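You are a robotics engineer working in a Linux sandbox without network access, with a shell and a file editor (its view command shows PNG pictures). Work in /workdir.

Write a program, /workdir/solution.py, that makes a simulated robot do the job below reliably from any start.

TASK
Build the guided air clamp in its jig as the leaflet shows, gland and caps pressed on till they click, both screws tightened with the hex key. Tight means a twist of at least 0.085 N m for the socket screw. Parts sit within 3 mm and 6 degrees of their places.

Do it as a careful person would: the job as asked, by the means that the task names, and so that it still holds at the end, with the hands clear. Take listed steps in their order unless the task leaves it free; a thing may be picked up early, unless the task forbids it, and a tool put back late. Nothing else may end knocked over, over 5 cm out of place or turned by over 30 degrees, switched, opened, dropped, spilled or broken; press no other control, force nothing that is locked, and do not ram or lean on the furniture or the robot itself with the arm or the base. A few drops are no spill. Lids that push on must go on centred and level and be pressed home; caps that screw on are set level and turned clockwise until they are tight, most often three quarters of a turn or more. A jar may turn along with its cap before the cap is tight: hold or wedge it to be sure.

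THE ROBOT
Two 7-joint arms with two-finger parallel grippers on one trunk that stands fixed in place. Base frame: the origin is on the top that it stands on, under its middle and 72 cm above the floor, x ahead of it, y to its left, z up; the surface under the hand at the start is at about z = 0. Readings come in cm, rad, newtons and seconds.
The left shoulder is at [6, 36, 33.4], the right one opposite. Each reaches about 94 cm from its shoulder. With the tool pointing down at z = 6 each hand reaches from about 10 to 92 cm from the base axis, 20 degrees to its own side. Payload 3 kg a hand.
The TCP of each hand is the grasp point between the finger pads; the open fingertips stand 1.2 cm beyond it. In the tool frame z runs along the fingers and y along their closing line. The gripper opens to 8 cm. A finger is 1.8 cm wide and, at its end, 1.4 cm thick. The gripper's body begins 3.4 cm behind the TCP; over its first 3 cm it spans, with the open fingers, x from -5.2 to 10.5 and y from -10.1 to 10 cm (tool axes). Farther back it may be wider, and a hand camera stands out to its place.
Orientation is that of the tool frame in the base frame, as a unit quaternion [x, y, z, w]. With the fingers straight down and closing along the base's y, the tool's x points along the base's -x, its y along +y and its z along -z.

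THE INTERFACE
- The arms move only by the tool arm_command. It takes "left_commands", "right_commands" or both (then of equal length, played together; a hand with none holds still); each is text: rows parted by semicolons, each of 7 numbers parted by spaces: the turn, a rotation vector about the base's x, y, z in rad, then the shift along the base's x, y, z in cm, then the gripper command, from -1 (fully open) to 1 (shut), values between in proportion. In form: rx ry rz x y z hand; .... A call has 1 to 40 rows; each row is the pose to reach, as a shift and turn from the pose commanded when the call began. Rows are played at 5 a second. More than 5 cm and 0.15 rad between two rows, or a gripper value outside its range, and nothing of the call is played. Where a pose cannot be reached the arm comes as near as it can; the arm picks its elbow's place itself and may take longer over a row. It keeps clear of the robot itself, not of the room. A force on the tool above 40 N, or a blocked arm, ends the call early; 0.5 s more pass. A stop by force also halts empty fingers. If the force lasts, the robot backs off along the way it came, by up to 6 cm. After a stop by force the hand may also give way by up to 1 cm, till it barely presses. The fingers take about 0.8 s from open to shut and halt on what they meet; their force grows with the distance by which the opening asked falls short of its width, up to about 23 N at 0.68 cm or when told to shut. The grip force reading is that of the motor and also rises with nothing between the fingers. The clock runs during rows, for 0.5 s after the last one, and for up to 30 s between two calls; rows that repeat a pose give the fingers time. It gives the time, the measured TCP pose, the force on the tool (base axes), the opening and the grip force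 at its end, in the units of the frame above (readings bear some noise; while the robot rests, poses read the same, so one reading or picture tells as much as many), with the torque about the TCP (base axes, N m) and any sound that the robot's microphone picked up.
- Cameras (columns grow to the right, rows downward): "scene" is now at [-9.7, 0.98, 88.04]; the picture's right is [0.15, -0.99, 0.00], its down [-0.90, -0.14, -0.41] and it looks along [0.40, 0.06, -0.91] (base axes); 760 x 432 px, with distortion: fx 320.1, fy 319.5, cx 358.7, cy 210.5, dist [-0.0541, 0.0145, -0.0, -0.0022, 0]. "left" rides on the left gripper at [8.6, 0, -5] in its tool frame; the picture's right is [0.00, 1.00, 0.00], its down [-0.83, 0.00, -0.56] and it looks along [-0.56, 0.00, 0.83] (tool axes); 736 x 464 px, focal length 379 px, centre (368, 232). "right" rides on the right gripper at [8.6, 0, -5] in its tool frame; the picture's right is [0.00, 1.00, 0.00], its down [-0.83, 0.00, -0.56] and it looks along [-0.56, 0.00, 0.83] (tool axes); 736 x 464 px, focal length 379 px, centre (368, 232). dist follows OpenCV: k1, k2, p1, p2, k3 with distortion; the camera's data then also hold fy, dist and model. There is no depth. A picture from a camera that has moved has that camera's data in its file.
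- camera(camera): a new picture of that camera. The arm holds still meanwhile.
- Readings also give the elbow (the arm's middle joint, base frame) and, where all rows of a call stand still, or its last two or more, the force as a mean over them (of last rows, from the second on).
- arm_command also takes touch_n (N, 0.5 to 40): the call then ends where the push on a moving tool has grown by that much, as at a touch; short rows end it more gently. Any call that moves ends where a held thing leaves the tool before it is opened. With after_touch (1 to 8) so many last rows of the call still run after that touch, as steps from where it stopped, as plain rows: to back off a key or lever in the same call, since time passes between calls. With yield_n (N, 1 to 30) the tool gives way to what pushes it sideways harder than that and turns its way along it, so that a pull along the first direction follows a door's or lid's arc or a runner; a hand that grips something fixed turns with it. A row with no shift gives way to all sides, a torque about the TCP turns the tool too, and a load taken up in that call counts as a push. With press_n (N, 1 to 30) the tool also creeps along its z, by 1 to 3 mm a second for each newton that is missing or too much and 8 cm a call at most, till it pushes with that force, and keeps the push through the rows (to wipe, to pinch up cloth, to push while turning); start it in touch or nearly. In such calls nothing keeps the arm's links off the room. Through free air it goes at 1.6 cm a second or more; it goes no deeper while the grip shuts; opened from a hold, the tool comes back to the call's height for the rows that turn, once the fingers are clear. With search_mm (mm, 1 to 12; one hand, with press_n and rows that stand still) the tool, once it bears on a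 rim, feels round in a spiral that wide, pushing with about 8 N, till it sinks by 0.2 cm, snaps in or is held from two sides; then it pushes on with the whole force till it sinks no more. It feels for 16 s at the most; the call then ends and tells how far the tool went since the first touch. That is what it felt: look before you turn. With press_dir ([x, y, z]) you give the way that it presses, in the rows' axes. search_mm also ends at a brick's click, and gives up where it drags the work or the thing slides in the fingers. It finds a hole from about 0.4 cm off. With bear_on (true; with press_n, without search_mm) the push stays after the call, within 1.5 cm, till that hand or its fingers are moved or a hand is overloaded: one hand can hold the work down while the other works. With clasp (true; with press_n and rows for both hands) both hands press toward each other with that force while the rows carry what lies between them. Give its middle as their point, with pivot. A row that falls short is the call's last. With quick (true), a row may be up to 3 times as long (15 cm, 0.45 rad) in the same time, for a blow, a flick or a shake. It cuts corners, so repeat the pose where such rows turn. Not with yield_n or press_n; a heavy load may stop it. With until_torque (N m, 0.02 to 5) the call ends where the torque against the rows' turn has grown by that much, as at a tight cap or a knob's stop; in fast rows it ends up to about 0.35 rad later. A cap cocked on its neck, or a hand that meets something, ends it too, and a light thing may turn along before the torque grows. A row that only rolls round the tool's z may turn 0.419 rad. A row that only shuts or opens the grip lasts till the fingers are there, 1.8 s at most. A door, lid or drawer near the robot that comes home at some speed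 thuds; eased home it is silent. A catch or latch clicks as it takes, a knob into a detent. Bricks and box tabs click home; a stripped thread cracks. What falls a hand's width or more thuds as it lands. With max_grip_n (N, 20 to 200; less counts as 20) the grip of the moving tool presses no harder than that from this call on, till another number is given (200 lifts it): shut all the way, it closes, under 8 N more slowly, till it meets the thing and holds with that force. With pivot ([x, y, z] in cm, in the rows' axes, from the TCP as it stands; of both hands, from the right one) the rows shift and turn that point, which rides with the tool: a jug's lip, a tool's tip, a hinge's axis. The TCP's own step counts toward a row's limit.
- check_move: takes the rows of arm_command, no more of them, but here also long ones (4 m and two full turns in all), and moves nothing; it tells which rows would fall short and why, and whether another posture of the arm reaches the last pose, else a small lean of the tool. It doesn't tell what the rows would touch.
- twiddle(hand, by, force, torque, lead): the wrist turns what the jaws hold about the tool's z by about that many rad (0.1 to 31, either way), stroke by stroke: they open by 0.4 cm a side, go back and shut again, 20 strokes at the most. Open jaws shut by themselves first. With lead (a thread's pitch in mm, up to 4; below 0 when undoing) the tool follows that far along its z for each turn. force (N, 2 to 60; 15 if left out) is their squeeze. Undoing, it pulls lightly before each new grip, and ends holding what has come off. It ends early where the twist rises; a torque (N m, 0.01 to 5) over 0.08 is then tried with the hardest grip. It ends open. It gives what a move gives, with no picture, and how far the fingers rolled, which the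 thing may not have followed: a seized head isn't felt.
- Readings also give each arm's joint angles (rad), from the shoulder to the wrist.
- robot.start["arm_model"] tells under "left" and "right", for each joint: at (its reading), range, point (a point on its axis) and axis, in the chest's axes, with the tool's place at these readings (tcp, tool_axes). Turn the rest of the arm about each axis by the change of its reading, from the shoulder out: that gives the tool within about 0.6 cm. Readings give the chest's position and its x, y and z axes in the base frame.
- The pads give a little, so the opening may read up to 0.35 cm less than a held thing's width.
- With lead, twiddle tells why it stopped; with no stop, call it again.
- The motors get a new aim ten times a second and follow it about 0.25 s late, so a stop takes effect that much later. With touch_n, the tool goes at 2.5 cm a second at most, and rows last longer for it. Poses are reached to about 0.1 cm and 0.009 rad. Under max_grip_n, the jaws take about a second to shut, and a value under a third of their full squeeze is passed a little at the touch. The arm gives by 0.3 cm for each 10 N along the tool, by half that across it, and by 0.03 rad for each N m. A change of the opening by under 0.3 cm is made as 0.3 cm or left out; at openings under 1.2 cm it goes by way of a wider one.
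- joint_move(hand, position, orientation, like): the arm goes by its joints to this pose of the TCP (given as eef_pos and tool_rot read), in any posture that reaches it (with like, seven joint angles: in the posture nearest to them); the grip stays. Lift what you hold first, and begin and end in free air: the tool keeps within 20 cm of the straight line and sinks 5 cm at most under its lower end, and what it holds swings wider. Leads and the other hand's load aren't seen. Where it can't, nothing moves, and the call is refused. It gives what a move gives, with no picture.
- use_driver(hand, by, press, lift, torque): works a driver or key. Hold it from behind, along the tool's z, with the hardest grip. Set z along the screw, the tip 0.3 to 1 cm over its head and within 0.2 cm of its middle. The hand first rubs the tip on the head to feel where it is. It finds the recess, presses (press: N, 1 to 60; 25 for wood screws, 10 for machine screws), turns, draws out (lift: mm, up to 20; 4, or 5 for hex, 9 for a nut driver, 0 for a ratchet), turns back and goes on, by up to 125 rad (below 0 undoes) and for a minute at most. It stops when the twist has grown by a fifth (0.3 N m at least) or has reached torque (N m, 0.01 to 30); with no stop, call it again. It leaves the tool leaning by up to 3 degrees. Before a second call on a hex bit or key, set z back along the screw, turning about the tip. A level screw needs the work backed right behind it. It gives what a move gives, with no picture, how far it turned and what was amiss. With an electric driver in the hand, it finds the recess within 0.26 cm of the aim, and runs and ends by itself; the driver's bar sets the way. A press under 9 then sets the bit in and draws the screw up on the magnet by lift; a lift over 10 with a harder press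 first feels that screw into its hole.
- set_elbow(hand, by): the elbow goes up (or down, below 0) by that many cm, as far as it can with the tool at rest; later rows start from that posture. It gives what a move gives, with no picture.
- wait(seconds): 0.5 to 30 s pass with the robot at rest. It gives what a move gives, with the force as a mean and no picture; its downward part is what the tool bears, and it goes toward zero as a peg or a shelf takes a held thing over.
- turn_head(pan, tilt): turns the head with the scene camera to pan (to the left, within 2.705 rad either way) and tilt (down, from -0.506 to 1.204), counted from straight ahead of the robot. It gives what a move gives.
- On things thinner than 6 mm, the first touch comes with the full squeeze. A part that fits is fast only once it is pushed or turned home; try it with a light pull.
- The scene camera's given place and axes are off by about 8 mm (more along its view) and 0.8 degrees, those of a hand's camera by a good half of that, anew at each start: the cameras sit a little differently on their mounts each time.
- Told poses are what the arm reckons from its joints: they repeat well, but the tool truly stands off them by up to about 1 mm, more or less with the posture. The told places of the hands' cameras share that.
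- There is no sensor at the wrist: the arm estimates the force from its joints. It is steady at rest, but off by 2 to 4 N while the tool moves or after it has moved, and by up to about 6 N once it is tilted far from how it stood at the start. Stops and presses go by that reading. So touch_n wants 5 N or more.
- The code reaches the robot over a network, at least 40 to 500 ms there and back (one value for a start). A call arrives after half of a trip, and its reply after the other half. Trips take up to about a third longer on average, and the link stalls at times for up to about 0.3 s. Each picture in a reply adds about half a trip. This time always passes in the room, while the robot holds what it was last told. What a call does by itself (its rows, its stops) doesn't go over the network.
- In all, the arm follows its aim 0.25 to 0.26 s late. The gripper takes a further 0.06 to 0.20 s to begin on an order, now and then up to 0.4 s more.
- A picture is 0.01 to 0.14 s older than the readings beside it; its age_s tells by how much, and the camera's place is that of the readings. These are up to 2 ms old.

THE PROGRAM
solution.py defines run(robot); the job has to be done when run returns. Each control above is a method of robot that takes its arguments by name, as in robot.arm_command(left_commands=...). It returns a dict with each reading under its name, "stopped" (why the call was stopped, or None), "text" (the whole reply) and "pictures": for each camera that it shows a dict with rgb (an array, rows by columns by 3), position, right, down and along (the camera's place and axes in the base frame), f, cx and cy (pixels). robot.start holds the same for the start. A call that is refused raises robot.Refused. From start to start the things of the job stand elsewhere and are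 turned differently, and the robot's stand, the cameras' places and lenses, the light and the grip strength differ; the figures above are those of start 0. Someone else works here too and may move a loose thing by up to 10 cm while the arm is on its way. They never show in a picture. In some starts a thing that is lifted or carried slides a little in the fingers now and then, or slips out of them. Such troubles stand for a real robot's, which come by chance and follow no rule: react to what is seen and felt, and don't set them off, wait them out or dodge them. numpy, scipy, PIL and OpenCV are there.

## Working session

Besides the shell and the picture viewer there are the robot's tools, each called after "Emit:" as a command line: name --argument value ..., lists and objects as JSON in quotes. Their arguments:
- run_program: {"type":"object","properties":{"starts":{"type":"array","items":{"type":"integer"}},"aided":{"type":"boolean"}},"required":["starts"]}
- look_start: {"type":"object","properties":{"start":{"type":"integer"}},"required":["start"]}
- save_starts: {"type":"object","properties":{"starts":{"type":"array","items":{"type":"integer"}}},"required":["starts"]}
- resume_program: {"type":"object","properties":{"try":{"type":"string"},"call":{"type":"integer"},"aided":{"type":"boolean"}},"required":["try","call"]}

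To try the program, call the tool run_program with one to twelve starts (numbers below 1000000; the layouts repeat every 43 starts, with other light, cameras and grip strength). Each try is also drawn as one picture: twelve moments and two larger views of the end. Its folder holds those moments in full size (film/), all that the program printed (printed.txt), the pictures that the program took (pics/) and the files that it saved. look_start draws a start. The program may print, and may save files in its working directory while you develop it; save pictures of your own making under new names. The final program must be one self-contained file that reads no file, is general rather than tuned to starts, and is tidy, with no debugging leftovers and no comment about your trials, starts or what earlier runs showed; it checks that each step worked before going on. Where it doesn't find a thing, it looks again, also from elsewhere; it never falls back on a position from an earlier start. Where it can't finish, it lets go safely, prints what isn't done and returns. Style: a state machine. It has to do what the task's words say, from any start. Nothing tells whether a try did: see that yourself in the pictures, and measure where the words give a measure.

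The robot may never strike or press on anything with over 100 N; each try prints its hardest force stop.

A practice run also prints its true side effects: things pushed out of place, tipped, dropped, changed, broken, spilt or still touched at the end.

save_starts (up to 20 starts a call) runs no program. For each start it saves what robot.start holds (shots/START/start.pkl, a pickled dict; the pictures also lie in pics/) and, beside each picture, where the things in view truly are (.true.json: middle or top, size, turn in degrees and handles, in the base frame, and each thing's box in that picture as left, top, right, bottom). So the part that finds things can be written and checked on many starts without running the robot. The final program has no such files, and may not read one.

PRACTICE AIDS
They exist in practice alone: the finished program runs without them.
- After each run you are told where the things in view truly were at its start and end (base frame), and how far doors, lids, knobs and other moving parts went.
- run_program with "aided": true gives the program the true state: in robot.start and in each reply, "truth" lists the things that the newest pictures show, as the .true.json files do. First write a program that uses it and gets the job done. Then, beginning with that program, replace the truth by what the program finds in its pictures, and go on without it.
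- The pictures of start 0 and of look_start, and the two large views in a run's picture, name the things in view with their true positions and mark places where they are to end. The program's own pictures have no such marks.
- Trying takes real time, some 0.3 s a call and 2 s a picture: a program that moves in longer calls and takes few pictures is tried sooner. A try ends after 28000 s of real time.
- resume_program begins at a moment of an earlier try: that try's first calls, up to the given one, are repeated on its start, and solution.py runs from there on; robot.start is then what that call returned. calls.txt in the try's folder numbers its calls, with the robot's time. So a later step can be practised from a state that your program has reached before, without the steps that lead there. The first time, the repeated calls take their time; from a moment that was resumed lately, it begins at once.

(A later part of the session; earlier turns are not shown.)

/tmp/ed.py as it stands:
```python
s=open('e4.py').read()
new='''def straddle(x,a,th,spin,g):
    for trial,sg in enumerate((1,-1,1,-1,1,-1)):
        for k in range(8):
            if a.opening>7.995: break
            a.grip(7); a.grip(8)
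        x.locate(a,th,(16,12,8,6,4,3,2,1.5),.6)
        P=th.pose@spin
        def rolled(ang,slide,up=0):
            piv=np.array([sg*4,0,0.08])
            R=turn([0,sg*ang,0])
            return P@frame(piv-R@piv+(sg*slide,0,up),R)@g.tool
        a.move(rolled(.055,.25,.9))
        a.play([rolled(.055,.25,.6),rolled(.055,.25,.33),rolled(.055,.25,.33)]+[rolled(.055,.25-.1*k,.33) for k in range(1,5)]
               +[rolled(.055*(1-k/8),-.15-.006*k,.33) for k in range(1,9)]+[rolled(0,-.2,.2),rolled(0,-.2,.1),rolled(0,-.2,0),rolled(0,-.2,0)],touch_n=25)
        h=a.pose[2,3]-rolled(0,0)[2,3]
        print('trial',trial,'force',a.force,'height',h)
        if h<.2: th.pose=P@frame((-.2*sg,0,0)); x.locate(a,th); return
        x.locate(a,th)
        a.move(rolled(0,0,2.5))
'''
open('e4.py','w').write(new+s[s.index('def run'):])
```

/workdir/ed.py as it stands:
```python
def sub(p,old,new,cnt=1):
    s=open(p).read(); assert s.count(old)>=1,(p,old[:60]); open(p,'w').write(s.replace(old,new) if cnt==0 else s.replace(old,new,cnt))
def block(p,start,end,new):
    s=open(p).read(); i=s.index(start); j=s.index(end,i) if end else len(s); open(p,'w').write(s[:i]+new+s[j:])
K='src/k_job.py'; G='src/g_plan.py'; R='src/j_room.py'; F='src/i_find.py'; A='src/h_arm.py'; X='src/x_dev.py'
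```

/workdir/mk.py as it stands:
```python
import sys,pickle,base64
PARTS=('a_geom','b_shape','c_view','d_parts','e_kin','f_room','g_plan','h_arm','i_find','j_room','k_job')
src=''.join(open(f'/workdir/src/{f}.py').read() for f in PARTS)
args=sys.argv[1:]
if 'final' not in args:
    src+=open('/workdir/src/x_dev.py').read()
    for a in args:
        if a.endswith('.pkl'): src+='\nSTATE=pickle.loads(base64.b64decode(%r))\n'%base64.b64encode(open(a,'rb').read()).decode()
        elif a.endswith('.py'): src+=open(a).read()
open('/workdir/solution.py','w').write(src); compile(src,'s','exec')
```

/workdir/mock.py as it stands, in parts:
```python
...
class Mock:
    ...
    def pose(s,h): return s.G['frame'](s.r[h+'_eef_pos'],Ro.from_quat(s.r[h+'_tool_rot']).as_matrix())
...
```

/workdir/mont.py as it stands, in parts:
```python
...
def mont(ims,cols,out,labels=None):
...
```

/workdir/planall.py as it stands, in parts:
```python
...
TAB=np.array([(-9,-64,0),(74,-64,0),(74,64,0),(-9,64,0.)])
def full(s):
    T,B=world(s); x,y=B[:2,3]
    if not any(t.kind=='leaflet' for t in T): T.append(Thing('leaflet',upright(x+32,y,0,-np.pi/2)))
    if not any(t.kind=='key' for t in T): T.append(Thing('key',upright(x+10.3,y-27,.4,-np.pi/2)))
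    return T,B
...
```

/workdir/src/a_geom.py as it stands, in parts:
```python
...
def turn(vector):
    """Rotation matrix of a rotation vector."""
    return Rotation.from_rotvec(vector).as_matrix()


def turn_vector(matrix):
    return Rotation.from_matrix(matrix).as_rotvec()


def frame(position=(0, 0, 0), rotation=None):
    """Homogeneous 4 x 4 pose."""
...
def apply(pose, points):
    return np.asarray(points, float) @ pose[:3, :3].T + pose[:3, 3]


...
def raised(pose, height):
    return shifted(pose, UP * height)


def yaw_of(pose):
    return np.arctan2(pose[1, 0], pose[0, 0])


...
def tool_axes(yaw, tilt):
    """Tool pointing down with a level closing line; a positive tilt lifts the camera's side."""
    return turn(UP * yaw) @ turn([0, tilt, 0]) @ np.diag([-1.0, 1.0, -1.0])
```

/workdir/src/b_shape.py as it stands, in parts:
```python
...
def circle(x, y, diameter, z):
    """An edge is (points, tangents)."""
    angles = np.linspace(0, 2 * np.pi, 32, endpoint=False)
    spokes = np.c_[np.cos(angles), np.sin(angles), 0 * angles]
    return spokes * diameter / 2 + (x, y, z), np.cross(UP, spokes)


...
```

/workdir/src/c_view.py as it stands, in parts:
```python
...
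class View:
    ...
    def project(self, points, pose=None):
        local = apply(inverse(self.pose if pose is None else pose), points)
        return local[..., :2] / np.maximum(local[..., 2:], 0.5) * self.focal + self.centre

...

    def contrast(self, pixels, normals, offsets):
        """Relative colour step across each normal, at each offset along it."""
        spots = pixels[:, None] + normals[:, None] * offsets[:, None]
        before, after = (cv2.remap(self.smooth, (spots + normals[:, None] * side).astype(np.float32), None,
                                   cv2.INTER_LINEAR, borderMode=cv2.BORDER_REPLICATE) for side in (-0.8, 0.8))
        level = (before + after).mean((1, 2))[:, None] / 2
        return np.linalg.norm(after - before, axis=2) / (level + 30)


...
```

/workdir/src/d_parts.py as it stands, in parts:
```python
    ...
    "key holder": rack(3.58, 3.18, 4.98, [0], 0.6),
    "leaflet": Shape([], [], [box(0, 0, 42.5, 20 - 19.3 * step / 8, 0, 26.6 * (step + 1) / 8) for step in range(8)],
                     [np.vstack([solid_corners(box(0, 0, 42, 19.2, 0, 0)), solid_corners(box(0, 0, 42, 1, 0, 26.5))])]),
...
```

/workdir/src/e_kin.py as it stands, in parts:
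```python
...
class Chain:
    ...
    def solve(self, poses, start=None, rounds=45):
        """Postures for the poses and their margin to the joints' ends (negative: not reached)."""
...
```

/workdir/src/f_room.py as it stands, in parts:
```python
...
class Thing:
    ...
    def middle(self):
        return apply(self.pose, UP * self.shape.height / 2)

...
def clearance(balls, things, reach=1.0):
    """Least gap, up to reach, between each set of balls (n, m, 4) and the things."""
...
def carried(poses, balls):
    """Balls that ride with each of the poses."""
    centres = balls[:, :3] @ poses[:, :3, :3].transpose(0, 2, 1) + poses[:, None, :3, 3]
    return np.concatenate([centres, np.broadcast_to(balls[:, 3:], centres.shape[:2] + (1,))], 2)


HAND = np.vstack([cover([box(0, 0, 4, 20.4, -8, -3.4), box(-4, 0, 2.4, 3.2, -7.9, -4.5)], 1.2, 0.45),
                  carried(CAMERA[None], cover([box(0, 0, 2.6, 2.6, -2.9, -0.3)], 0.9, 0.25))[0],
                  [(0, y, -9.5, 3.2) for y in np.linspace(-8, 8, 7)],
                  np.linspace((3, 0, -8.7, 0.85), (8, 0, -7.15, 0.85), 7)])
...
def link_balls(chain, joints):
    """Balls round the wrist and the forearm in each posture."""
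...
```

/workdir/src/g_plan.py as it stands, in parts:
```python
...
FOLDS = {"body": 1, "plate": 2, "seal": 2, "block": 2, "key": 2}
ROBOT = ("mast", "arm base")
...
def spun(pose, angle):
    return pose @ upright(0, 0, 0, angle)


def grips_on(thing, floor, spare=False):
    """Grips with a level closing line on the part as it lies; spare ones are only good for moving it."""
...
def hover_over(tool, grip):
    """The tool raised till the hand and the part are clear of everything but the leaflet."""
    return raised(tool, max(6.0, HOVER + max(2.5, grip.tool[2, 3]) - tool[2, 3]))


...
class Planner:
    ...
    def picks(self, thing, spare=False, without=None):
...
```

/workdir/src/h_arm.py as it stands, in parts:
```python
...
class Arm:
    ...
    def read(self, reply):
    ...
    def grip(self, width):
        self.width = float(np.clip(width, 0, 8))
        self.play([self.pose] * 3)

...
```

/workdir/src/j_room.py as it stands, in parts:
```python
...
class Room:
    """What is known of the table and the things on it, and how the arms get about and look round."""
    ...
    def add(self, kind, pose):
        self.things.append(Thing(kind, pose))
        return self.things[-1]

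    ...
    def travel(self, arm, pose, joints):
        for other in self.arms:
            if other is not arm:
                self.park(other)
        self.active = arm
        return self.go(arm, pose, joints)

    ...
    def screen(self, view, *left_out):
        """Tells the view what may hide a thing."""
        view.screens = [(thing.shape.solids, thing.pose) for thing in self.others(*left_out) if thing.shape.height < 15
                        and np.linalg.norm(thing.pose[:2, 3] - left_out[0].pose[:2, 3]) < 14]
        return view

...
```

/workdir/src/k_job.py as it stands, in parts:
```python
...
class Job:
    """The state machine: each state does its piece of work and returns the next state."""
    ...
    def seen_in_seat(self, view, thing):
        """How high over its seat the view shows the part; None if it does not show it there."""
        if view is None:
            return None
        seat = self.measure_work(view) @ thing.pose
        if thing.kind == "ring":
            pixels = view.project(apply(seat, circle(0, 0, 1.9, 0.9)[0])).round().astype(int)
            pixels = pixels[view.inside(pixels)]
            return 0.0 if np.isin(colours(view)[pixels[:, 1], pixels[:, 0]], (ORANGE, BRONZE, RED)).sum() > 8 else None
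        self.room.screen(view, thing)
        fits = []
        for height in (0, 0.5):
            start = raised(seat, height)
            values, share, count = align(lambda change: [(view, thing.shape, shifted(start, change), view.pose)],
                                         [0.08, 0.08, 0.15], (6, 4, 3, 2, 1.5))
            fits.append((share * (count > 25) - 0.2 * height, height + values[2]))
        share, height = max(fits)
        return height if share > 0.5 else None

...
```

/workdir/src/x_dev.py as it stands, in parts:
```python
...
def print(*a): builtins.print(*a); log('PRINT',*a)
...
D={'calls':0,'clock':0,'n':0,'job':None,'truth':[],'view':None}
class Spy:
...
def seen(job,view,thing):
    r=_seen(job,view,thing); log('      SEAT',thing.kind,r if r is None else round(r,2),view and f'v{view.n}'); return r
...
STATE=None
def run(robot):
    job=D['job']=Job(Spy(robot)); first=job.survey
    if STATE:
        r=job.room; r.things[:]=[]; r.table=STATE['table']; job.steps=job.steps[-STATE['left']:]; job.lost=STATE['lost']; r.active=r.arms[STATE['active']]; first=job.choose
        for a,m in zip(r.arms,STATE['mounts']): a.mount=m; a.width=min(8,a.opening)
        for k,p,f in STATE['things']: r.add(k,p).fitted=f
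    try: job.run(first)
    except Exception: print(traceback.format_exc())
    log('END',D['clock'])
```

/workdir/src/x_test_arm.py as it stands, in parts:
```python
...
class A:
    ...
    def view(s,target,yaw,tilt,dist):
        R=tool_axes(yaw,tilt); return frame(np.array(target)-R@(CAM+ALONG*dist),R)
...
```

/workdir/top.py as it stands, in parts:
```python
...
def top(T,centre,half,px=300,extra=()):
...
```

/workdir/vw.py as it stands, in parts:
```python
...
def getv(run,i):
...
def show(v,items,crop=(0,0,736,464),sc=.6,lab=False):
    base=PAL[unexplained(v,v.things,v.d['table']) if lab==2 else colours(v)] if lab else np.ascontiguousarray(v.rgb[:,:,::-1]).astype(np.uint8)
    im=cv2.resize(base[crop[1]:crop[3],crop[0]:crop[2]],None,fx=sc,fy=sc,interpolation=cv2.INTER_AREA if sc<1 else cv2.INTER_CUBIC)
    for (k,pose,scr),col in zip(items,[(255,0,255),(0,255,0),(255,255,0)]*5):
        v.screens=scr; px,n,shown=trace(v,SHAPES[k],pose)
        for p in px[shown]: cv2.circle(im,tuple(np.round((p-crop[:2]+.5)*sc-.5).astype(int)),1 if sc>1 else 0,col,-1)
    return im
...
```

View /workdir/v/a.png

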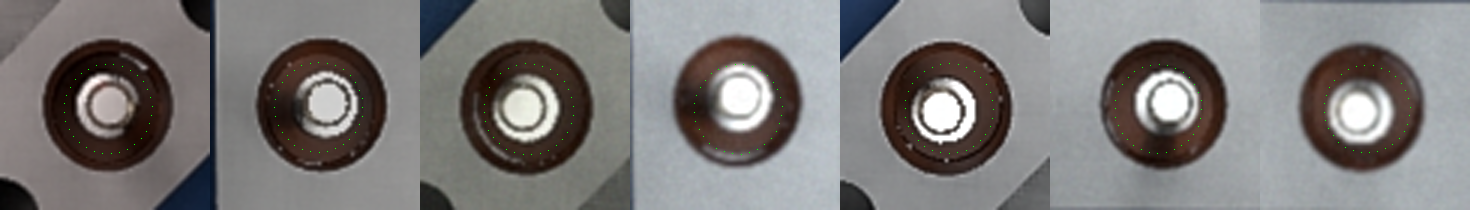

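```bash
cd /workdir && python - <<'E'
exec(open('/workdir/ed.py').read())
block(K,'''        if thing.kind == "ring":
            pixels''','        self.room.screen(view, thing)\n        fits = []\n        for height','''        if thing.kind == "ring":
            # It lies in the bore's shade, where only its redness tells it from the metal round it.
            inner, outer = (view.redness(apply(seat, circle(0, 0, diameter, 3.9)[0])) for diameter in (2.0, 3.3))
            return 0.0 if inner > outer + 0.17 else None
''')
sub('src/c_view.py','    def contrast(self','''    def redness(self, points):
        """The median logarithm of red over green where the points show."""
        colour = cv2.remap(self.smooth, self.project(points)[None].astype(np.float32), None, cv2.INTER_LINEAR)[0]
        return np.median(np.log((colour[:, 0] + 3) / (colour[:, 1] + 3)))

    def contrast(self''')
E
cat > t1.py <<'E'
exec(open('vw.py').read().split("if __name__")[0])
import re
for s in (0,1,2,3,4,7,8):
    log=open(f'runs/037_start{s}/log.txt').read()
    i=int(re.findall(r'SEAT ring \S+ v(\d+)',log)[0]); v=getv(f'037_start{s}',i)
    r=[t for t in v.things if t.kind=='ring'][0]
    w=getv(f'037_start{s}',int(re.findall(r'SEAT piston \S+ v(\d+)',log)[0]))
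    print(s,[round(float(u.redness(apply(r.pose,circle(0,0,d,3.9)[0]))),2) for u in (v,w) for d in (2.0,3.3)])
E
python t1.py; cat planall.py; cat meas.py | head -20
```

```text
0 [0.59, 0.06, -0.05, -0.04]
1 [0.43, 0.0, -0.01, 0.0]
2 [0.33, -0.01, -0.03, -0.01]
3 [0.34, -0.03, -0.04, -0.03]
4 [0.41, -0.01, -0.03, -0.03]
7 [0.4, -0.03, -0.03, -0.02]
8 [0.41, -0.03, -0.02, -0.03]
import sys
exec(open('plantest.py').read().split("if __name__")[0])
TAB=np.array([(-9,-64,0),(74,-64,0),(74,64,0),(-9,64,0.)])
def full(s):
    T,B=world(s); x,y=B[:2,3]
    if not any(t.kind=='leaflet' for t in T): T.append(Thing('leaflet',upright(x+32,y,0,-np.pi/2)))
    if not any(t.kind=='key' for t in T): T.append(Thing('key',upright(x+10.3,y-27,.4,-np.pi/2)))
    return T,B
if __name__=='__main__':
 for s in map(int,sys.argv[1:]):
  T,B=full(s); P=Planner(arms,T,TAB); out=[]; t0=time.time()
  for kind,*p in SEATS:
    for k in range(4):
      W=[t for t in T if t.kind==kind and not t.fitted]
      if not W: out.append(kind+'?'); break
      pl=P.toward(W,B@upright(*p))
      if pl is None: out.append(kind+' NONE'); T.remove(W[0]); break
      th=pl.thing; th.moves+=1
      if pl.seated:
        if pl.cost>5: out.append(f'{kind} c{pl.cost:.1f}')
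        th.pose=pl.place.part if kind!='ring' else raised(pl.place.part,-4); th.fitted=True; break
      out.append(f'{kind}:{th.kind}>({pl.place.part[0,3]:.0f},{pl.place.part[1,3]:.0f})c{pl.cost:.1f}t{np.degrees(np.arcsin(pl.pick.tool[2,0])):.0f}'); th.pose=pl.place.part
  print(s,round(time.time()-t0),*out,flush=True)
import pickle,glob,json,time
import numpy as np
np.set_printoptions(precision=3,suppress=True,linewidth=170)
for f in ('a_geom','b_shape','c_view','d_parts','e_kin','f_room','g_plan','h_arm','i_find','j_room','k_job'): exec(open(f'src/{f}.py').read())
from mont import mont
def snap(run,i): return pickle.load(open(f'runs/{run}/snap{i:03d}.pkl','rb'))
def load(run,i,mount=np.eye(4)):
    d=snap(run,i); return View(d['pic'],mount,d.get('w',8))
def draw(item,zoom=3,pad=15):
    v,sh,pose,cam=item
    px,n,shown=trace(*item)
    lo=np.maximum(px.min(0)-pad,0).astype(int); hi=np.minimum(px.max(0)+pad,v.size).astype(int)
    if (hi<=lo).any(): return np.zeros((5,5,3),np.uint8)
    im=cv2.resize(np.ascontiguousarray(v.rgb[lo[1]:hi[1],lo[0]:hi[0],::-1]).astype(np.uint8),None,fx=zoom,fy=zoom,interpolation=cv2.INTER_CUBIC)
    for p in px[shown]: cv2.circle(im,tuple(np.round((p-lo+0.5)*zoom-0.5).astype(int)),1,(255,0,255),-1)
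    return im
def cam_of(v,c): return v.told@frame(c[:3],turn(c[3:6]))
def truth(s):
    T={}
    for f in glob.glob(f'shots/{s%43}/pics/*.true.json'):
```

```bash
cd /workdir && sed -n '1,/^if __name__/p' plantest.py | cut -c1-220; cat top.py | cut -c1-200 | head -24
```

```text
exec(open('meas.py').read())
cal=pickle.load(open('cal10.pkl','rb'))
NAMES={'cylinder body':'body','piston':'piston','bumper ring':'ring','rod gland':'gland','guide bush':'bush','guide rod':'rod','push plate':'plate','lock cap':'cap','seal plate':'seal','port block':'block','socket screw'
class R: start=pickle.load(open('shots/0/start.pkl','rb'))
arms=[Arm(R,s) for s in SIDES]
SEATS=[('body',0,0,0),('piston',0,1.3,.8),('ring',0,1.3,6.1),('gland',0,1.3,5.1),('bush',3,1.3,4.4),('bush',-3,1.3,4.4),('rod',3,1.3,.8),('rod',-3,1.3,.8),('plate',0,1.3,9),('cap',0,1.3,10.2),('cap',3,1.3,10.2),('cap',-3
def truth2(s):
    T={(t['name'],tuple(t['centre'])):t for t in truth(s)}
    for f in glob.glob(f'runs/010_start{s}/snap*.pkl'):
        for t in pickle.load(open(f,'rb'))['truth']:
            if not any(k[0]==t['name'] and np.linalg.norm(np.subtract(k[1],t['centre']))<1 for k in T): T[(t['name'],tuple(t['centre']))]=t
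    return list(T.values())
def world(s):
    J=jig_of(s); x,y=J[:2,3]
    T=[Thing(NAMES[t['name']],upright(*t['centre'][:2],t['foot_top_z'][0],np.radians(t['yaw']))) for t in truth2(s) if t['name'] in NAMES and abs(t['centre'][1])<80]
    T+=[Thing('jig',J),Thing('mast',np.eye(4)),Thing('arm base',upright(6,36)),Thing('arm base',upright(6,-36))]
    T+=[Thing(k,upright(x+a,y+b,0,-np.pi/2)) for k,a,b in (('rod rack',10,22.5),('bush rack',11.2,8),('screw rack',10,-13),('key holder',10,-27))]
    return T,J@upright(0,-.3,.8)
def desc(st):
    t=st.tool; return f"yaw {np.degrees(np.arctan2(-t[0,1],t[1,1])):4.0f} c {st.cost:.2f}"
if __name__=='__main__':
import cv2,numpy as np
COL={'body':(200,200,200),'piston':(255,200,150),'ring':(0,128,255),'gland':(40,40,40),'bush':(60,140,200),'rod':(255,255,200),'plate':(0,0,230),'cap':(0,230,255),'seal':(0,170,0),'block':(90,40,40),'
def top(T,centre,half,px=300,extra=()):
    im=np.full((px,px,3),(90,120,150),np.uint8); k=px/2/half
    to=lambda p:np.round(np.c_[px/2-(p[:,1]-centre[1])*k,px/2-(p[:,0]-centre[0])*k]*16).astype(np.int32)
    items=[(w[:,2].max(),t.kind,w) for t in T for c in t.shape.corners for w in [c@t.pose[:3,:3].T+t.pose[:3,3]]]
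    for z,kind,w in sorted(items,key=lambda i:i[0]):
        h=cv2.convexHull(to(w)); cv2.fillConvexPoly(im,h,COL.get(kind,(190,225,235)),cv2.LINE_AA,4); cv2.polylines(im,[h],True,(0,0,0),1,cv2.LINE_AA,4)
    for p in extra:
        for q in to(p): cv2.circle(im,tuple(q//16),1,(0,255,0),-1)
    return im
```

```bash
cd /workdir && python - <<'E'
s=open('planall.py').read()
s=s.replace("P=Planner(arms,T,TAB)","P=Planner(Fake(T))").replace("if __name__=='__main__':\n for","""class Fake:
    others=Room.others
    def __init__(s,T): s.arms,s.things,s.table=arms,T,TAB
if __name__=='__main__':
 for""")
open('planall.py','w').write(s)
E
export OMP_NUM_THREADS=1; (python planall.py $(seq 0 2 42) > pa0.txt 2>&1 &) ; timeout 570 python planall.py $(seq 1 2 42) > pa1.txt 2>&1; sleep 5; sort -n pa0.txt pa1.txt | awk 'NF>2' | cut -c1-200
```

```text
0 25 body c5.4 ring:screw>(24,14)c0.9t30 ring:ring>(24,-12)c3.4t20
1 20 seal c5.1 block:block>(20,-8)c1.1t-30 screw? screw?
2 23 body:bush>(22,-6)c0.2t30
3 18 body:body>(32,28)c4.6t30 seal c6.0
4 19 gland NONE seal c5.3
5 17 screw? screw?
6 16 ring:ring>(16,14)c9.3t-30 seal c5.6 block c5.1 screw? screw?
7 17 body:body>(38,38)c4.7t60
9 19 seal c6.3
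10 19 body NONE cap c6.5 seal c6.7 screw?
12 12 seal c5.1 screw? screw?
13 19 seal:seal>(16,-14)c7.1t30 block:block>(16,-14)c2.1t10 screw c8.4
14 14 body:body>(20,10)c3.2t50 screw? screw?
15 14 plate:plate>(20,-12)c4.0t10 screw?
16 18 ring:ring>(28,6)c2.4t10 gland c5.3 seal:seal>(18,-12)c0.5t40
17 17 body c5.4 gland NONE plate:plate>(36,-38)c10.2t50 seal c5.6 block:block>(18,-12)c4.8t40 block c6.1
18 16 gland c5.6 seal:seal>(20,-8)c7.3t-30
19 14 screw?
20 17 body:bush>(20,8)c0.2t30 seal c5.4
21 18 seal:seal>(30,-6)c0.5t40
22 14 gland:gland>(30,-10)c2.0t10 plate:plate>(52,-22)c6.1t30 screw? screw?
24 15 seal:seal>(20,-8)c8.9t30
25 50 body:body>(20,12)c7.2t50 seal:seal>(34,-36)c9.5t-10 seal:block>(20,-12)c0.1t20 seal:screw>(30,-54)c4.2t20 seal:screw>(30,-54)c0.6t40 screw:seal>(20,-12)c0.6t0 screw:seal>(20,-12)c0.1t20 screw:se
26 20 body:bush>(22,-8)c0.2t30 plate:plate>(20,8)c5.4t10 block:block>(20,-12)c0.1t20
27 14 seal:seal>(56,-36)c5.0t40 block:block>(18,-12)c0.5t40 screw? screw?
28 13 ring:ring>(16,14)c4.0t-10 screw? screw?
29 16 seal:seal>(16,-14)c0.3t30
30 14 gland:gland>(54,34)c0.9t-10 screw?
31 13 screw?
32 14 plate:plate>(16,14)c6.2t40 seal:seal>(16,-14)c0.9t30 seal c5.2 screw?
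33 13 seal:seal>(24,-6)c0.1t20 screw?
34 16 body:bush>(16,-14)c0.2t30 ring:ring>(18,12)c9.9t30 plate:plate>(20,10)c14.1t20 seal? screw? screw?
35 14 plate:plate>(28,2)c4.7t0 cap c6.4 cap:cap>(28,6)c4.8t0 screw c5.6
36 18 body:body>(36,36)c7.2t70 cap:cap>(30,6)c4.6t-20 seal:seal>(20,-4)c1.9t10
37 12 screw? screw?
38 13 body:bush>(22,2)c0.2t30 screw? screw?
39 14 ring:ring>(44,2)c3.9t-20 cap NONE screw? screw?
40 17 ring:ring>(26,2)c1.0t0 seal:seal>(22,0)c5.2t40 seal c6.3
41 20 body:bush>(22,10)c0.3t30 body:body>(36,46)c8.2t40 ring c5.3 plate NONE seal c6.6
42 13 seal:seal>(20,-8)c0.3t40 screw? screw?
```

```bash
cd /workdir && cat > t1.py <<'E'
exec(open('planall.py').read().split("if __name__=='__main__':\n for")[0])
from top import top
ims=[];L=[]
for s,kind in ((4,'gland'),(10,'body'),(17,'gland'),(39,'cap'),(41,'plate'),(25,'seal'),(6,'ring'),(34,'plate')):
    T,B=full(s); P=Planner(Fake(T))
    W=[t for t in T if t.kind==kind]; th=min(W,key=lambda t:len(P.picks(t,True)))
    print(s,kind,th.middle,len(P.picks(th)),len(P.picks(th,True)),[t.pose[:2,3] for t in T if t.kind=='leaflet'])
    ims.append(top(T,th.middle,20,330,[th.middle[None]])); L.append(f'{s} {kind}')
mont(ims,4,'v/a.png',L)
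E
python t1.py
```

```text
4 gland [60.4 22.5  0.9] 0 0 [array([65.7, -0. ])]
10 body [11.2 18.7  3. ] 0 0 [array([ 56.6, -21.2])]
17 gland [ 7.4 46.6  0.9] 0 0 [array([56.7, 10.1])]
39 cap [  1.6  -13.8    0.75] 0 0 [array([61.6, 10.4])]
41 plate [51.   8.5  0.6] 0 0 [array([66.2, 13.5])]
25 seal [ 51.4  -30.     0.33] 4 76 [array([ 67.1, -25.9])]
6 ring [18.8   36.     0.475] 0 4 [array([59.6,  7.1])]
34 plate [ 10.1 -18.1   0.6] 0 12 [array([59.6, -0.1])]
```

View /workdir/v/a.png

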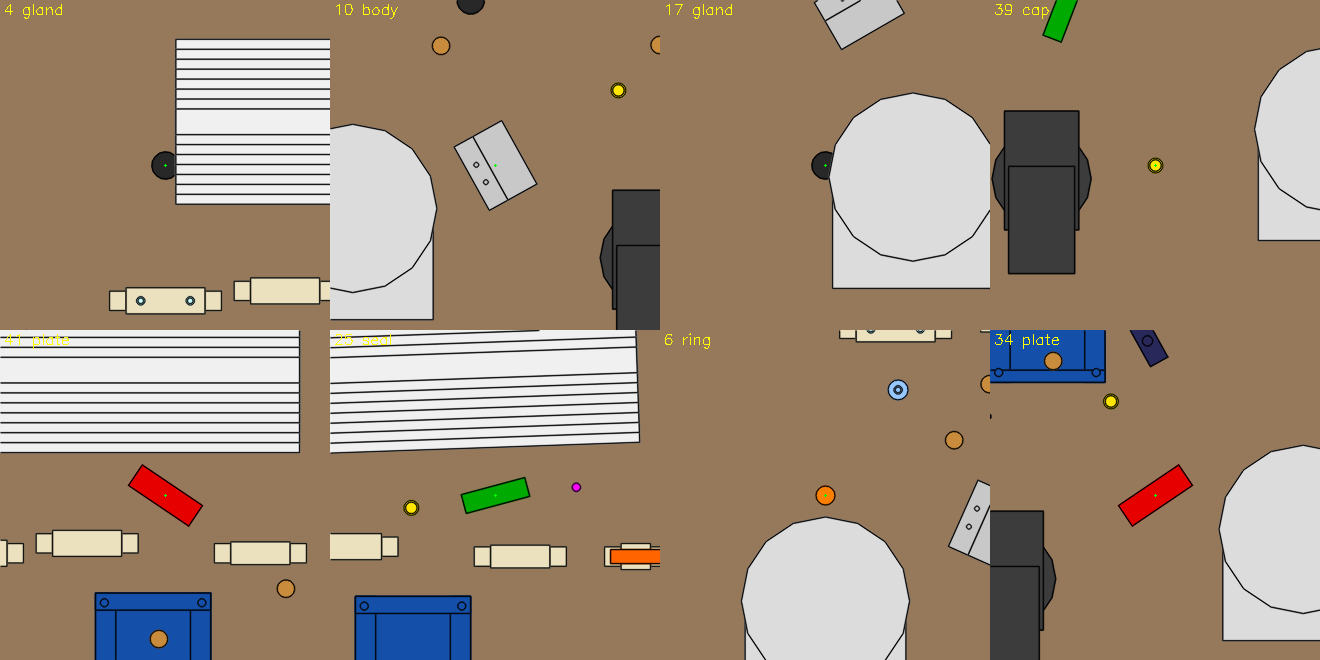

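```bash
cd /workdir && cat > t2.py <<'E'
exec(open('planall.py').read().split("if __name__=='__main__':\n for")[0])
def why(s,kind,pos=None,N=48):
    T,B=full(s); P=Planner(Fake(T))
    W=[t for t in T if t.kind==kind]; th=min(W,key=lambda t:len(P.picks(t,True))) if len(W)>1 else W[0]
    others=P.others(th); folds=FOLDS.get(kind,N); parts=np.array([spun(th.pose,2*np.pi*k/folds) for k in range(folds)])
    rows=[]
    for g in grips_on(th,0,True):
        tools=parts@g.tool; hand=carried(tools,HAND); fing=carried(tools,g.fingers)
        rob=clearance(hand,[t for t in others if t.kind in ROBOT],3); oth=np.minimum(clearance(hand,[t for t in others if t.kind not in ROBOT],3),(hand[...,2]-hand[...,3]).min(1)); fg=clearance(fing,others,1)
        for t,a,b,c in zip(tools,rob,oth,fg):
            if a>-2.5 and b>-1.5 and c>-1: rows.append((t,g,a,b,c))
    print(s,kind,th.middle,len(rows)); out=[]
    for arm in arms:
        tools=np.array([r[0] for r in rows]); q,m=arm.chain.solve(tools); ok=np.flatnonzero(m>0.02)
        if not len(ok): continue
        qa,ma=arm.chain.solve([hover_over(rows[i][0],rows[i][1]) for i in ok],q[ok],15)
        L=link_balls(arm.chain,q[ok]); lr=clearance(L,[t for t in others if t.kind in ROBOT],3); lo=clearance(L,[t for t in others if t.kind not in ROBOT],3)
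        for i,a,b,c in zip(ok,ma,lr,lo):
            t,g,hr,ho,fg=rows[i]; out.append((min(hr+.5,ho,fg+.3,b+1.5,c),arm.side,round(np.degrees(yaw_of(t))),round(np.degrees(np.arcsin(t[2,0]))),f'hand/robot {hr:.1f} hand/things {ho:.1f} fingers {fg:.1f} m {m[i]:.2f} up {a:.2f} links/robot {b:.1f} links/things {c:.1f}'))
    out.sort(key=lambda o:-o[0]); seen=set()
    for o in out:
        if o[1:4] not in seen and len(seen)<4: seen.add(o[1:4]); print('   ',*o[1:])
if __name__=='__main__':
  for s,kind in ((10,'body'),(17,'gland'),(39,'cap'),(41,'plate'),(6,'ring'),(34,'plate')): why(s,kind)
E
OMP_NUM_THREADS=1 python t2.py
```

```text
10 body [11.2 18.7  3. ] 454
    left -151 -50 hand/robot -0.5 hand/things 0.3 fingers 1.0 m 0.11 up 0.05 links/robot -1.8 links/things 3.0
    left 29 50 hand/robot -0.5 hand/things 3.0 fingers 1.0 m 0.10 up 0.04 links/robot -1.9 links/things 3.0
    right 29 20 hand/robot -0.9 hand/things 3.0 fingers 1.0 m 0.75 up 0.68 links/robot -2.3 links/things 3.0
    right 29 -20 hand/robot -1.4 hand/things 3.0 fingers 1.0 m 0.88 up 0.90 links/robot -1.9 links/things 3.0
17 gland [ 7.4 46.6  0.9] 66
    left -101 60 hand/robot -0.1 hand/things -0.3 fingers -0.3 m 0.21 up 0.13 links/robot 2.2 links/things 3.0
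    left -86 60 hand/robot -0.3 hand/things -0.3 fingers -0.6 m 0.21 up 0.12 links/robot 2.1 links/things 3.0
    left -108 60 hand/robot -0.2 hand/things -0.3 fingers -0.6 m 0.21 up 0.12 links/robot 2.1 links/things 3.0
    left -94 60 hand/robot -0.1 hand/things -0.3 fingers -0.3 m 0.21 up 0.13 links/robot 2.2 links/things 3.0
39 cap [  1.6  -13.8    0.75] 3316
    right 72 20 hand/robot 0.4 hand/things 3.0 fingers 1.0 m 0.13 up 0.00 links/robot -0.8 links/things 3.0
    right 79 20 hand/robot 0.2 hand/things 3.0 fingers 1.0 m 0.13 up 0.07 links/robot -0.8 links/things 3.0
    right 64 20 hand/robot 0.9 hand/things 3.0 fingers 1.0 m 0.13 up -1.00 links/robot -0.9 links/things 3.0
    right -56 -20 hand/robot 0.8 hand/things 2.2 fingers 1.0 m 0.13 up 0.07 links/robot -0.9 links/things 3.0
41 plate [51.   8.5  0.6] 46
    left 56 30 hand/robot 3.0 hand/things -0.1 fingers 1.0 m 0.91 up 0.83 links/robot 3.0 links/things 3.0
    left -124 -20 hand/robot 3.0 hand/things -0.5 fingers 1.0 m 0.25 up 0.13 links/robot 3.0 links/things 3.0
    left 56 20 hand/robot 3.0 hand/things -0.5 fingers 1.0 m 0.85 up 0.80 links/robot 3.0 links/things 3.0
    left 56 40 hand/robot 3.0 hand/things -0.6 fingers 1.0 m 0.95 up 0.86 links/robot 3.0 links/things 2.3
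6 ring [18.8   36.     0.475] 502
    left -173 50 hand/robot -0.3 hand/things 0.2 fingers 1.0 m 0.15 up 0.10 links/robot 0.4 links/things 1.1
    left -136 50 hand/robot -0.3 hand/things 0.2 fingers -0.1 m 0.11 up 0.03 links/robot -0.4 links/things 3.0
    left -166 50 hand/robot -0.4 hand/things 0.2 fingers 1.0 m 0.14 up 0.09 links/robot 0.4 links/things 2.4
    left -143 50 hand/robot -0.4 hand/things 0.2 fingers -0.0 m 0.12 up 0.05 links/robot -0.1 links/things 3.0
34 plate [ 10.1 -18.1   0.6] 260
    right -56 -10 hand/robot 0.7 hand/things 3.0 fingers 1.0 m 0.15 up -1.00 links/robot -0.2 links/things 3.0
    right 124 10 hand/robot 0.7 hand/things 3.0 fingers 1.0 m 0.15 up -1.00 links/robot -0.2 links/things 3.0
    right -56 -20 hand/robot 1.2 hand/things 2.2 fingers 1.0 m 0.10 up -1.00 links/robot -1.4 links/things 3.0
    right 124 20 hand/robot 1.2 hand/things 3.0 fingers 1.0 m 0.10 up -1.00 links/robot -1.4 links/things 3.0
```

```bash
cd /workdir && sed -i 's/20 - 19.3 \* step \/ 8, 0, 26.6 \* (step + 1) \/ 8) for step in range(8)/19.7 - 19 * step \/ 20, 0, 26.6 * (step + 1) \/ 20) for step in range(20)/' src/d_parts.py && grep -n '"leaflet": Shape' src/d_parts.py | cut -c1-150 && cat > t3.py <<'E'
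exec(open('planall.py').read().split("if __name__=='__main__':\n for")[0])
C=[]; rng=np.random.default_rng(0)
for s,kind in ((10,'body'),(17,'gland'),(39,'cap'),(6,'ring'),(34,'plate'),(34,'ring'),(41,'body')):
    T,B=full(s); P=Planner(Fake(T))
    W=[t for t in T if t.kind==kind]; th=min(W,key=lambda t:len(P.picks(t,True))) if len(W)>1 else W[0]
    others=P.others(th); folds=FOLDS.get(kind,24); parts=np.array([spun(th.pose,2*np.pi*k/folds) for k in range(folds)])
    rows=[]
    for g in grips_on(th,0,True):
        tools=parts@g.tool; hand=carried(tools,HAND); fing=carried(tools,g.fingers); rb=[t for t in others if t.kind in ROBOT]; ot=[t for t in others if t.kind not in ROBOT]
        rob=np.minimum(clearance(hand,rb,3),clearance(fing,rb,3)+.5); oth=np.minimum(clearance(hand,ot,3),(hand[...,2]-hand[...,3]).min(1)); fg=clearance(fing,ot,1)
        for t,a,b,c in zip(tools,rob,oth,fg):
            if a>-2.5 and b>-.4 and c>0: rows.append((t,a,b))
    for arm in arms:
        tools=np.array([r[0] for r in rows]); q,m=arm.chain.solve(tools); ok=np.flatnonzero(m>0.02)
        if not len(ok): continue
        L=link_balls(arm.chain,q[ok]); lr=clearance(L,rb,3); lo=clearance(L,ot,3)
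        c=sorted([(min(rows[i][1]+1,b+2,10*m[i]),i,b) for i,b,o in zip(ok,lr,lo) if o>0],reverse=True); seen=set(); n=0
        for sc,i,b in c:
            t=rows[i][0]; key=(round(np.degrees(yaw_of(t))),round(np.degrees(np.arcsin(t[2,0]))))
            if key in seen: continue
            seen.add(key); n+=1
            if n<=9: C.append((s,kind,arm.side,key,round(float(rows[i][1]),1),round(float(b),1),round(float(m[i]),2),t.round(4).tolist(),q[i].round(3).tolist()))
print(len(C))
open('e9.py','w').write('CANDS='+repr(C)+'''
def run(robot):
    job=D['job']=Job(Spy(robot)); room=job.room; texts={}
    for arm in room.arms:
        p=frame((36,20*arm.sign,32),tool_axes(0,0)); room.travel(arm,p,arm.chain.solve([p])[0][0]); arm.grip(4)
        for s,kind,side,key,h,l,m,t,q in CANDS:
            if side!=arm.side: continue
            t=np.array(t); t[:3,:3]=turn(turn_vector(t[:3,:3])); out=[]
            for pose in (t,raised(t,7),raised(t,18)):
                x=robot.check_move(**arm.rows([pose]))['text']; out.append(x)
            log(repr((s,kind,side,key,h,l,m,out)))
''')
E
OMP_NUM_THREADS=1 python t3.py && python mk.py e9.py
```

```text
43:    "leaflet": Shape([], [], [box(0, 0, 42.5, 19.7 - 19 * step / 20, 0, 26.6 * (step + 1) / 20) for step in range(20)],
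116
```

Emit:
run_program --starts '[17]' --aided true

```text
start 17: the program ran to its end; ended at 52 s after 357 calls; force stops 0; side effects: none; picture: runs/038_start17/film.png
truly, at the start (base frame, cm): cylinder body middle [26.5, 42.5, 3.0], turned 120.0 degrees; piston middle [30.6, 22.0, 5.2], turned -91.0 degrees; bumper ring middle [25.9, 16.5, 0.5], turned 105.0 degrees; guide bush middle [42.0, -13.2, 1.3], turned 15.0 degrees; guide rod middle [34.0, 30.5, 5.6], turned -90.0 degrees; guide bush middle [41.1, 12.1, 1.3], turned -1.0 degrees; guide rod middle [34.0, 24.5, 5.6], turned -90.0 degrees; push plate middle [22.1, -31.4, 0.6], turned -48.0 degrees; seal plate middle [18.2, -15.7, 0.4], turned -147.0 degrees; port block middle [8.5, -3.0, 1.5], turned -111.0 degrees; lock cap middle [17.5, 11.0, 0.8], turned 69.0 degrees; lock cap middle [43.1, 4.4, 0.8], turned 116.0 degrees; lock cap middle [10.9, 7.7, 0.8], turned 106.0 degrees; leaflet middle [56.7, 10.1, 13.3], turned -92.0 degrees; tee handle hex key middle [34.0, -22.0, 7.5], turned -90.0 degrees
truly, at the end (base frame, cm): cylinder body middle [26.5, 42.5, 3.0], turned 120.0 degrees; piston middle [30.6, 22.0, 5.2], turned -91.0 degrees; bumper ring middle [25.9, 16.5, 0.5], turned 105.0 degrees; guide bush middle [42.0, -13.2, 1.3], turned 15.0 degrees; guide rod middle [34.0, 30.5, 5.6], turned -90.0 degrees; guide bush middle [41.1, 12.1, 1.3], turned -1.0 degrees; guide rod middle [34.0, 24.5, 5.6], turned -90.0 degrees; push plate middle [22.1, -31.4, 0.6], turned -48.0 degrees; seal plate middle [18.2, -15.7, 0.4], turned -147.0 degrees; port block middle [8.5, -3.0, 1.5], turned -111.0 degrees; lock cap middle [17.5, 11.0, 0.8], turned 69.0 degrees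; lock cap middle [43.1, 4.4, 0.8], turned 116.0 degrees; lock cap middle [10.9, 7.7, 0.8], turned 106.0 degrees; tee handle hex key middle [34.0, -22.0, 7.5], turned -90.0 degrees; leaflet middle [56.7, 10.1, 13.3], turned -92.0 degrees
```

```bash
cd /workdir && python - <<'E'
import re,collections
rows=[eval(l) for l in open('runs/038_start17/log.txt') if l.startswith('(')]
C=collections.Counter(re.sub(r'-?\d+(\.\d+)?','#',x) for r in rows for x in r[-1])
for t,n in C.most_common(12): print(n,t[:420])
E
```

```text
112 every row is in reach
41 left hand would fall short: row # (row #: the arm would meet the robot's body; short by # cm and # rad; another posture of the arm reaches the last pose)
40 left hand would fall short: row # (row #: the arm would meet the robot's body; short by # cm and # rad; no clear posture reaches the last pose from here; it does with the tool turned by [#, #, #] rad about the base axes)
34 right hand would fall short: row # (row #: the arm would meet the robot's body; short by # cm and # rad; another posture of the arm reaches the last pose)
30 left hand would fall short: row # (row #: joint #, # at its end (# is at the shoulder); short by # cm and # rad; another posture of the arm reaches the last pose)
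30 right hand would fall short: row # (row #: joint #, # at its end (# is at the shoulder); short by # cm and # rad; another posture of the arm reaches the last pose)
21 right hand would fall short: row # (row #: the arm would meet the robot's body; short by # cm and # rad; no clear posture reaches the last pose from here; it does with the tool turned by [#, #, #] rad about the base axes)
13 right hand would fall short: row # (row #: joint #, # at its end (# is at the shoulder); short by # cm and # rad; no clear posture reaches the last pose from here; it does with the tool turned by [#, #, #] rad about the base axes)
7 left hand would fall short: row # (row #: the arm would meet the other arm; short by # cm and # rad; no clear posture reaches the last pose from here; it does with the tool turned by [#, #, #] rad about the base axes)
7 right hand would fall short: row # (row #: the arm would meet the other arm; short by # cm and # rad; no clear posture reaches the last pose from here; it does with the tool turned by [#, #, #] rad about the base axes)
5 left hand would fall short: row # (row #: joint #, # at its end (# is at the shoulder); short by # cm and # rad; no clear posture reaches the last pose from here; it does with the tool turned by [#, #, #] rad about the base axes)
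3 right hand would fall short: row # (row #: the arm would meet the robot's body; short by # cm and # rad; no clear posture reaches the last pose from here)
```

```bash
cd /workdir && python - <<'E'
import re,collections,itertools
rows=[eval(l) for l in open('runs/038_start17/log.txt') if l.startswith('(')]
def c(x): return 'Y' if 'every row' in x else 'y' if 'another posture' in x else 'l' if 'tool turned' in x else '-'
for k,g in itertools.groupby(rows,key=lambda r:r[:3]):
    print(*k,' | '.join(f"{r[3][0]},{r[3][1]} h{r[4]} l{r[5]} {''.join(map(c,r[-1]))}" for r in list(g)[:9]))
E
```

```text
10 body left -151,-50 h-0.5 l-1.8 yyy | 29,50 h-0.5 l-1.9 YYY | -151,70 h-1.4 l2.7 llY | 29,60 h-1.5 l-1.7 llY | -151,60 h-1.6 l-0.1 llY | -151,50 h-1.7 l-3.0 llY | 29,40 h-2.1 l-2.9 YYY | -151,-40 h-2.1 l-2.9 yyy | 29,-50 h-1.9 l-3.6 lly
17 gland left -101,60 h-0.1 l2.2 yyy | -86,60 h-0.3 l2.1 yyy | -116,60 h-0.4 l2.0 yyy | -71,60 h-0.9 l1.9 yly | -131,60 h-1.2 l1.7 yly | -56,60 h-1.6 l1.4 lly | -101,50 h-1.9 l-1.1 lyy | -86,50 h-2.1 l-1.1 lyy | -41,60 h-2.1 l0.8 --y
39 cap left 162,40 h-0.9 l-1.8 lYY | 162,50 h-0.9 l-0.2 llY | 147,40 h-1.2 l-2.1 lYl | 177,50 h-1.2 l0.3 YYY | 147,50 h-1.3 l-1.5 lll | 177,40 h-1.4 l-2.3 YYY | -123,30 h-2.2 l-3.8 lyy | -123,20 h-1.6 l-3.8 yyl | 132,40 h0.7 l-4.0 lYl
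6 ring left -173,50 h-0.3 l0.4 YYY | -143,50 h-0.4 l-0.1 YYY | -158,50 h-0.5 l0.2 YYY | -128,50 h-1.1 l-0.6 YlY | -173,40 h-2.0 l-2.7 lYY | 172,40 h-2.1 l-2.7 lYY | 157,40 h-2.1 l-2.8 lYY | -158,40 h-2.1 l-2.8 lYY
34 plate left -56,-20 h-0.7 l-1.9 lyl | 124,20 h-0.7 l-1.9 YYl | 124,10 h-1.2 l-2.2 YYl | -56,-10 h-1.2 l-2.2 lll | 124,30 h-0.1 l-2.4 YYl | -56,-30 h-0.1 l-2.4 lyl | -56,10 h-1.1 l-2.4 yyl | 124,-10 h-1.1 l-2.5 YYl | -56,0 h-0.7 l-2.5 lyl
34 ring left -136,20 h1.7 l-0.8 yly | 44,-20 h1.8 l-0.8 yly | 59,-20 h1.3 l-0.8 yyy | 29,-20 h-0.1 l-1.2 yyy | -151,20 h0.2 l-1.2 yyy | -61,20 h1.0 l-1.3 yly | -31,50 h-0.8 l-1.5 lyy | -31,40 h-0.8 l-1.7 lyy | -136,-10 h-0.6 l-1.9 yyy
41 body left -102,-50 h3.0 l-0.6 yyy | 78,50 h3.0 l-0.6 YYY | 78,40 h2.3 l-0.9 YYY | -102,-40 h-0.3 l-1.3 yyy | 78,30 h-0.2 l-1.6 YYY | -102,-30 h-2.1 l-3.1 yyy | 78,-20 h1.1 l-3.1 yyy | 78,60 h3.0 l-3.4 YYY | -102,-20 h-2.5 l-4.4 yyY
10 body right 29,20 h-0.9 l-2.3 yyy | -151,20 h-1.4 l-1.9 lYY | 29,-20 h-1.4 l-1.9 lyy | -151,0 h-1.4 l-2.5 lYY | 29,0 h-1.4 l-2.5 lyy | 29,30 h-1.5 l-2.1 lyy | -151,-20 h-1.4 l-2.6 lYY | -151,60 h-1.6 l3.0 llY | 29,-10 h-1.6 l-2.2 lyy
39 cap right 27,50 h0.5 l0.1 lyl | 72,20 h0.4 l-0.8 yly | -48,-20 h1.6 l-1.0 yly | 27,40 h0.4 l-1.0 lyl | 57,20 h1.1 l-1.2 yly | -123,10 h-0.2 l-1.5 yyY | -138,10 h-0.5 l-1.2 yyY | 42,-10 h-0.5 l-1.2 yly | 147,20 h0.3 l-1.5 yly
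6 ring right 7,-30 h0.2 l-1.7 yyy | -8,-30 h0.1 l-1.8 YYY | 22,-30 h-0.2 l-1.9 yyy | -23,-30 h-0.2 l-2.3 YYY | 142,40 h-1.9 l-0.7 l-l | 127,40 h-1.9 l-2.1 l-l | -173,40 h-2.0 l2.1 -Yl | 172,40 h-2.1 l1.7 lYl | 157,40 h-2.1 l0.9 lYl
34 plate right -56,-10 h1.7 l-0.3 yly | 124,10 h1.7 l-0.3 yly | -56,-20 h1.2 l-1.4 yly | 124,20 h1.2 l-1.4 yly | -56,40 h-0.2 l-1.7 YYY | -56,10 h3.0 l-2.0 yyY | 124,-10 h-1.1 l-2.0 yyy | -56,30 h3.0 l-2.2 YYY | 124,-30 h0.2 l-2.2 yyY
34 ring right -151,40 h-0.8 l-0.6 YYY | -136,40 h-0.5 l-1.8 YYl | -166,40 h-1.0 l-0.2 YYY | -151,50 h-1.3 l-0.1 llY | -151,30 h-0.2 l-2.5 YYY | 119,20 h-1.3 l-2.5 yyl | 29,-30 h-0.2 l-2.5 yyy | -136,50 h-1.4 l-2.7 lYY | 134,10 h-1.5 l-2.7 yyy
41 body right -102,0 h-0.2 l-1.9 YYl | -102,10 h1.4 l-2.0 YYY | 78,-20 h-0.5 l-2.0 lly | -102,20 h2.8 l-2.0 YYY | -102,-10 h0.7 l-2.1 YYY | 78,-10 h-0.8 l-2.3 lyy | 78,0 h-1.5 l-2.4 lyy | 78,10 h-1.3 l-2.8 lyy | 78,-30 h0.9 l-3.0 yyy
```

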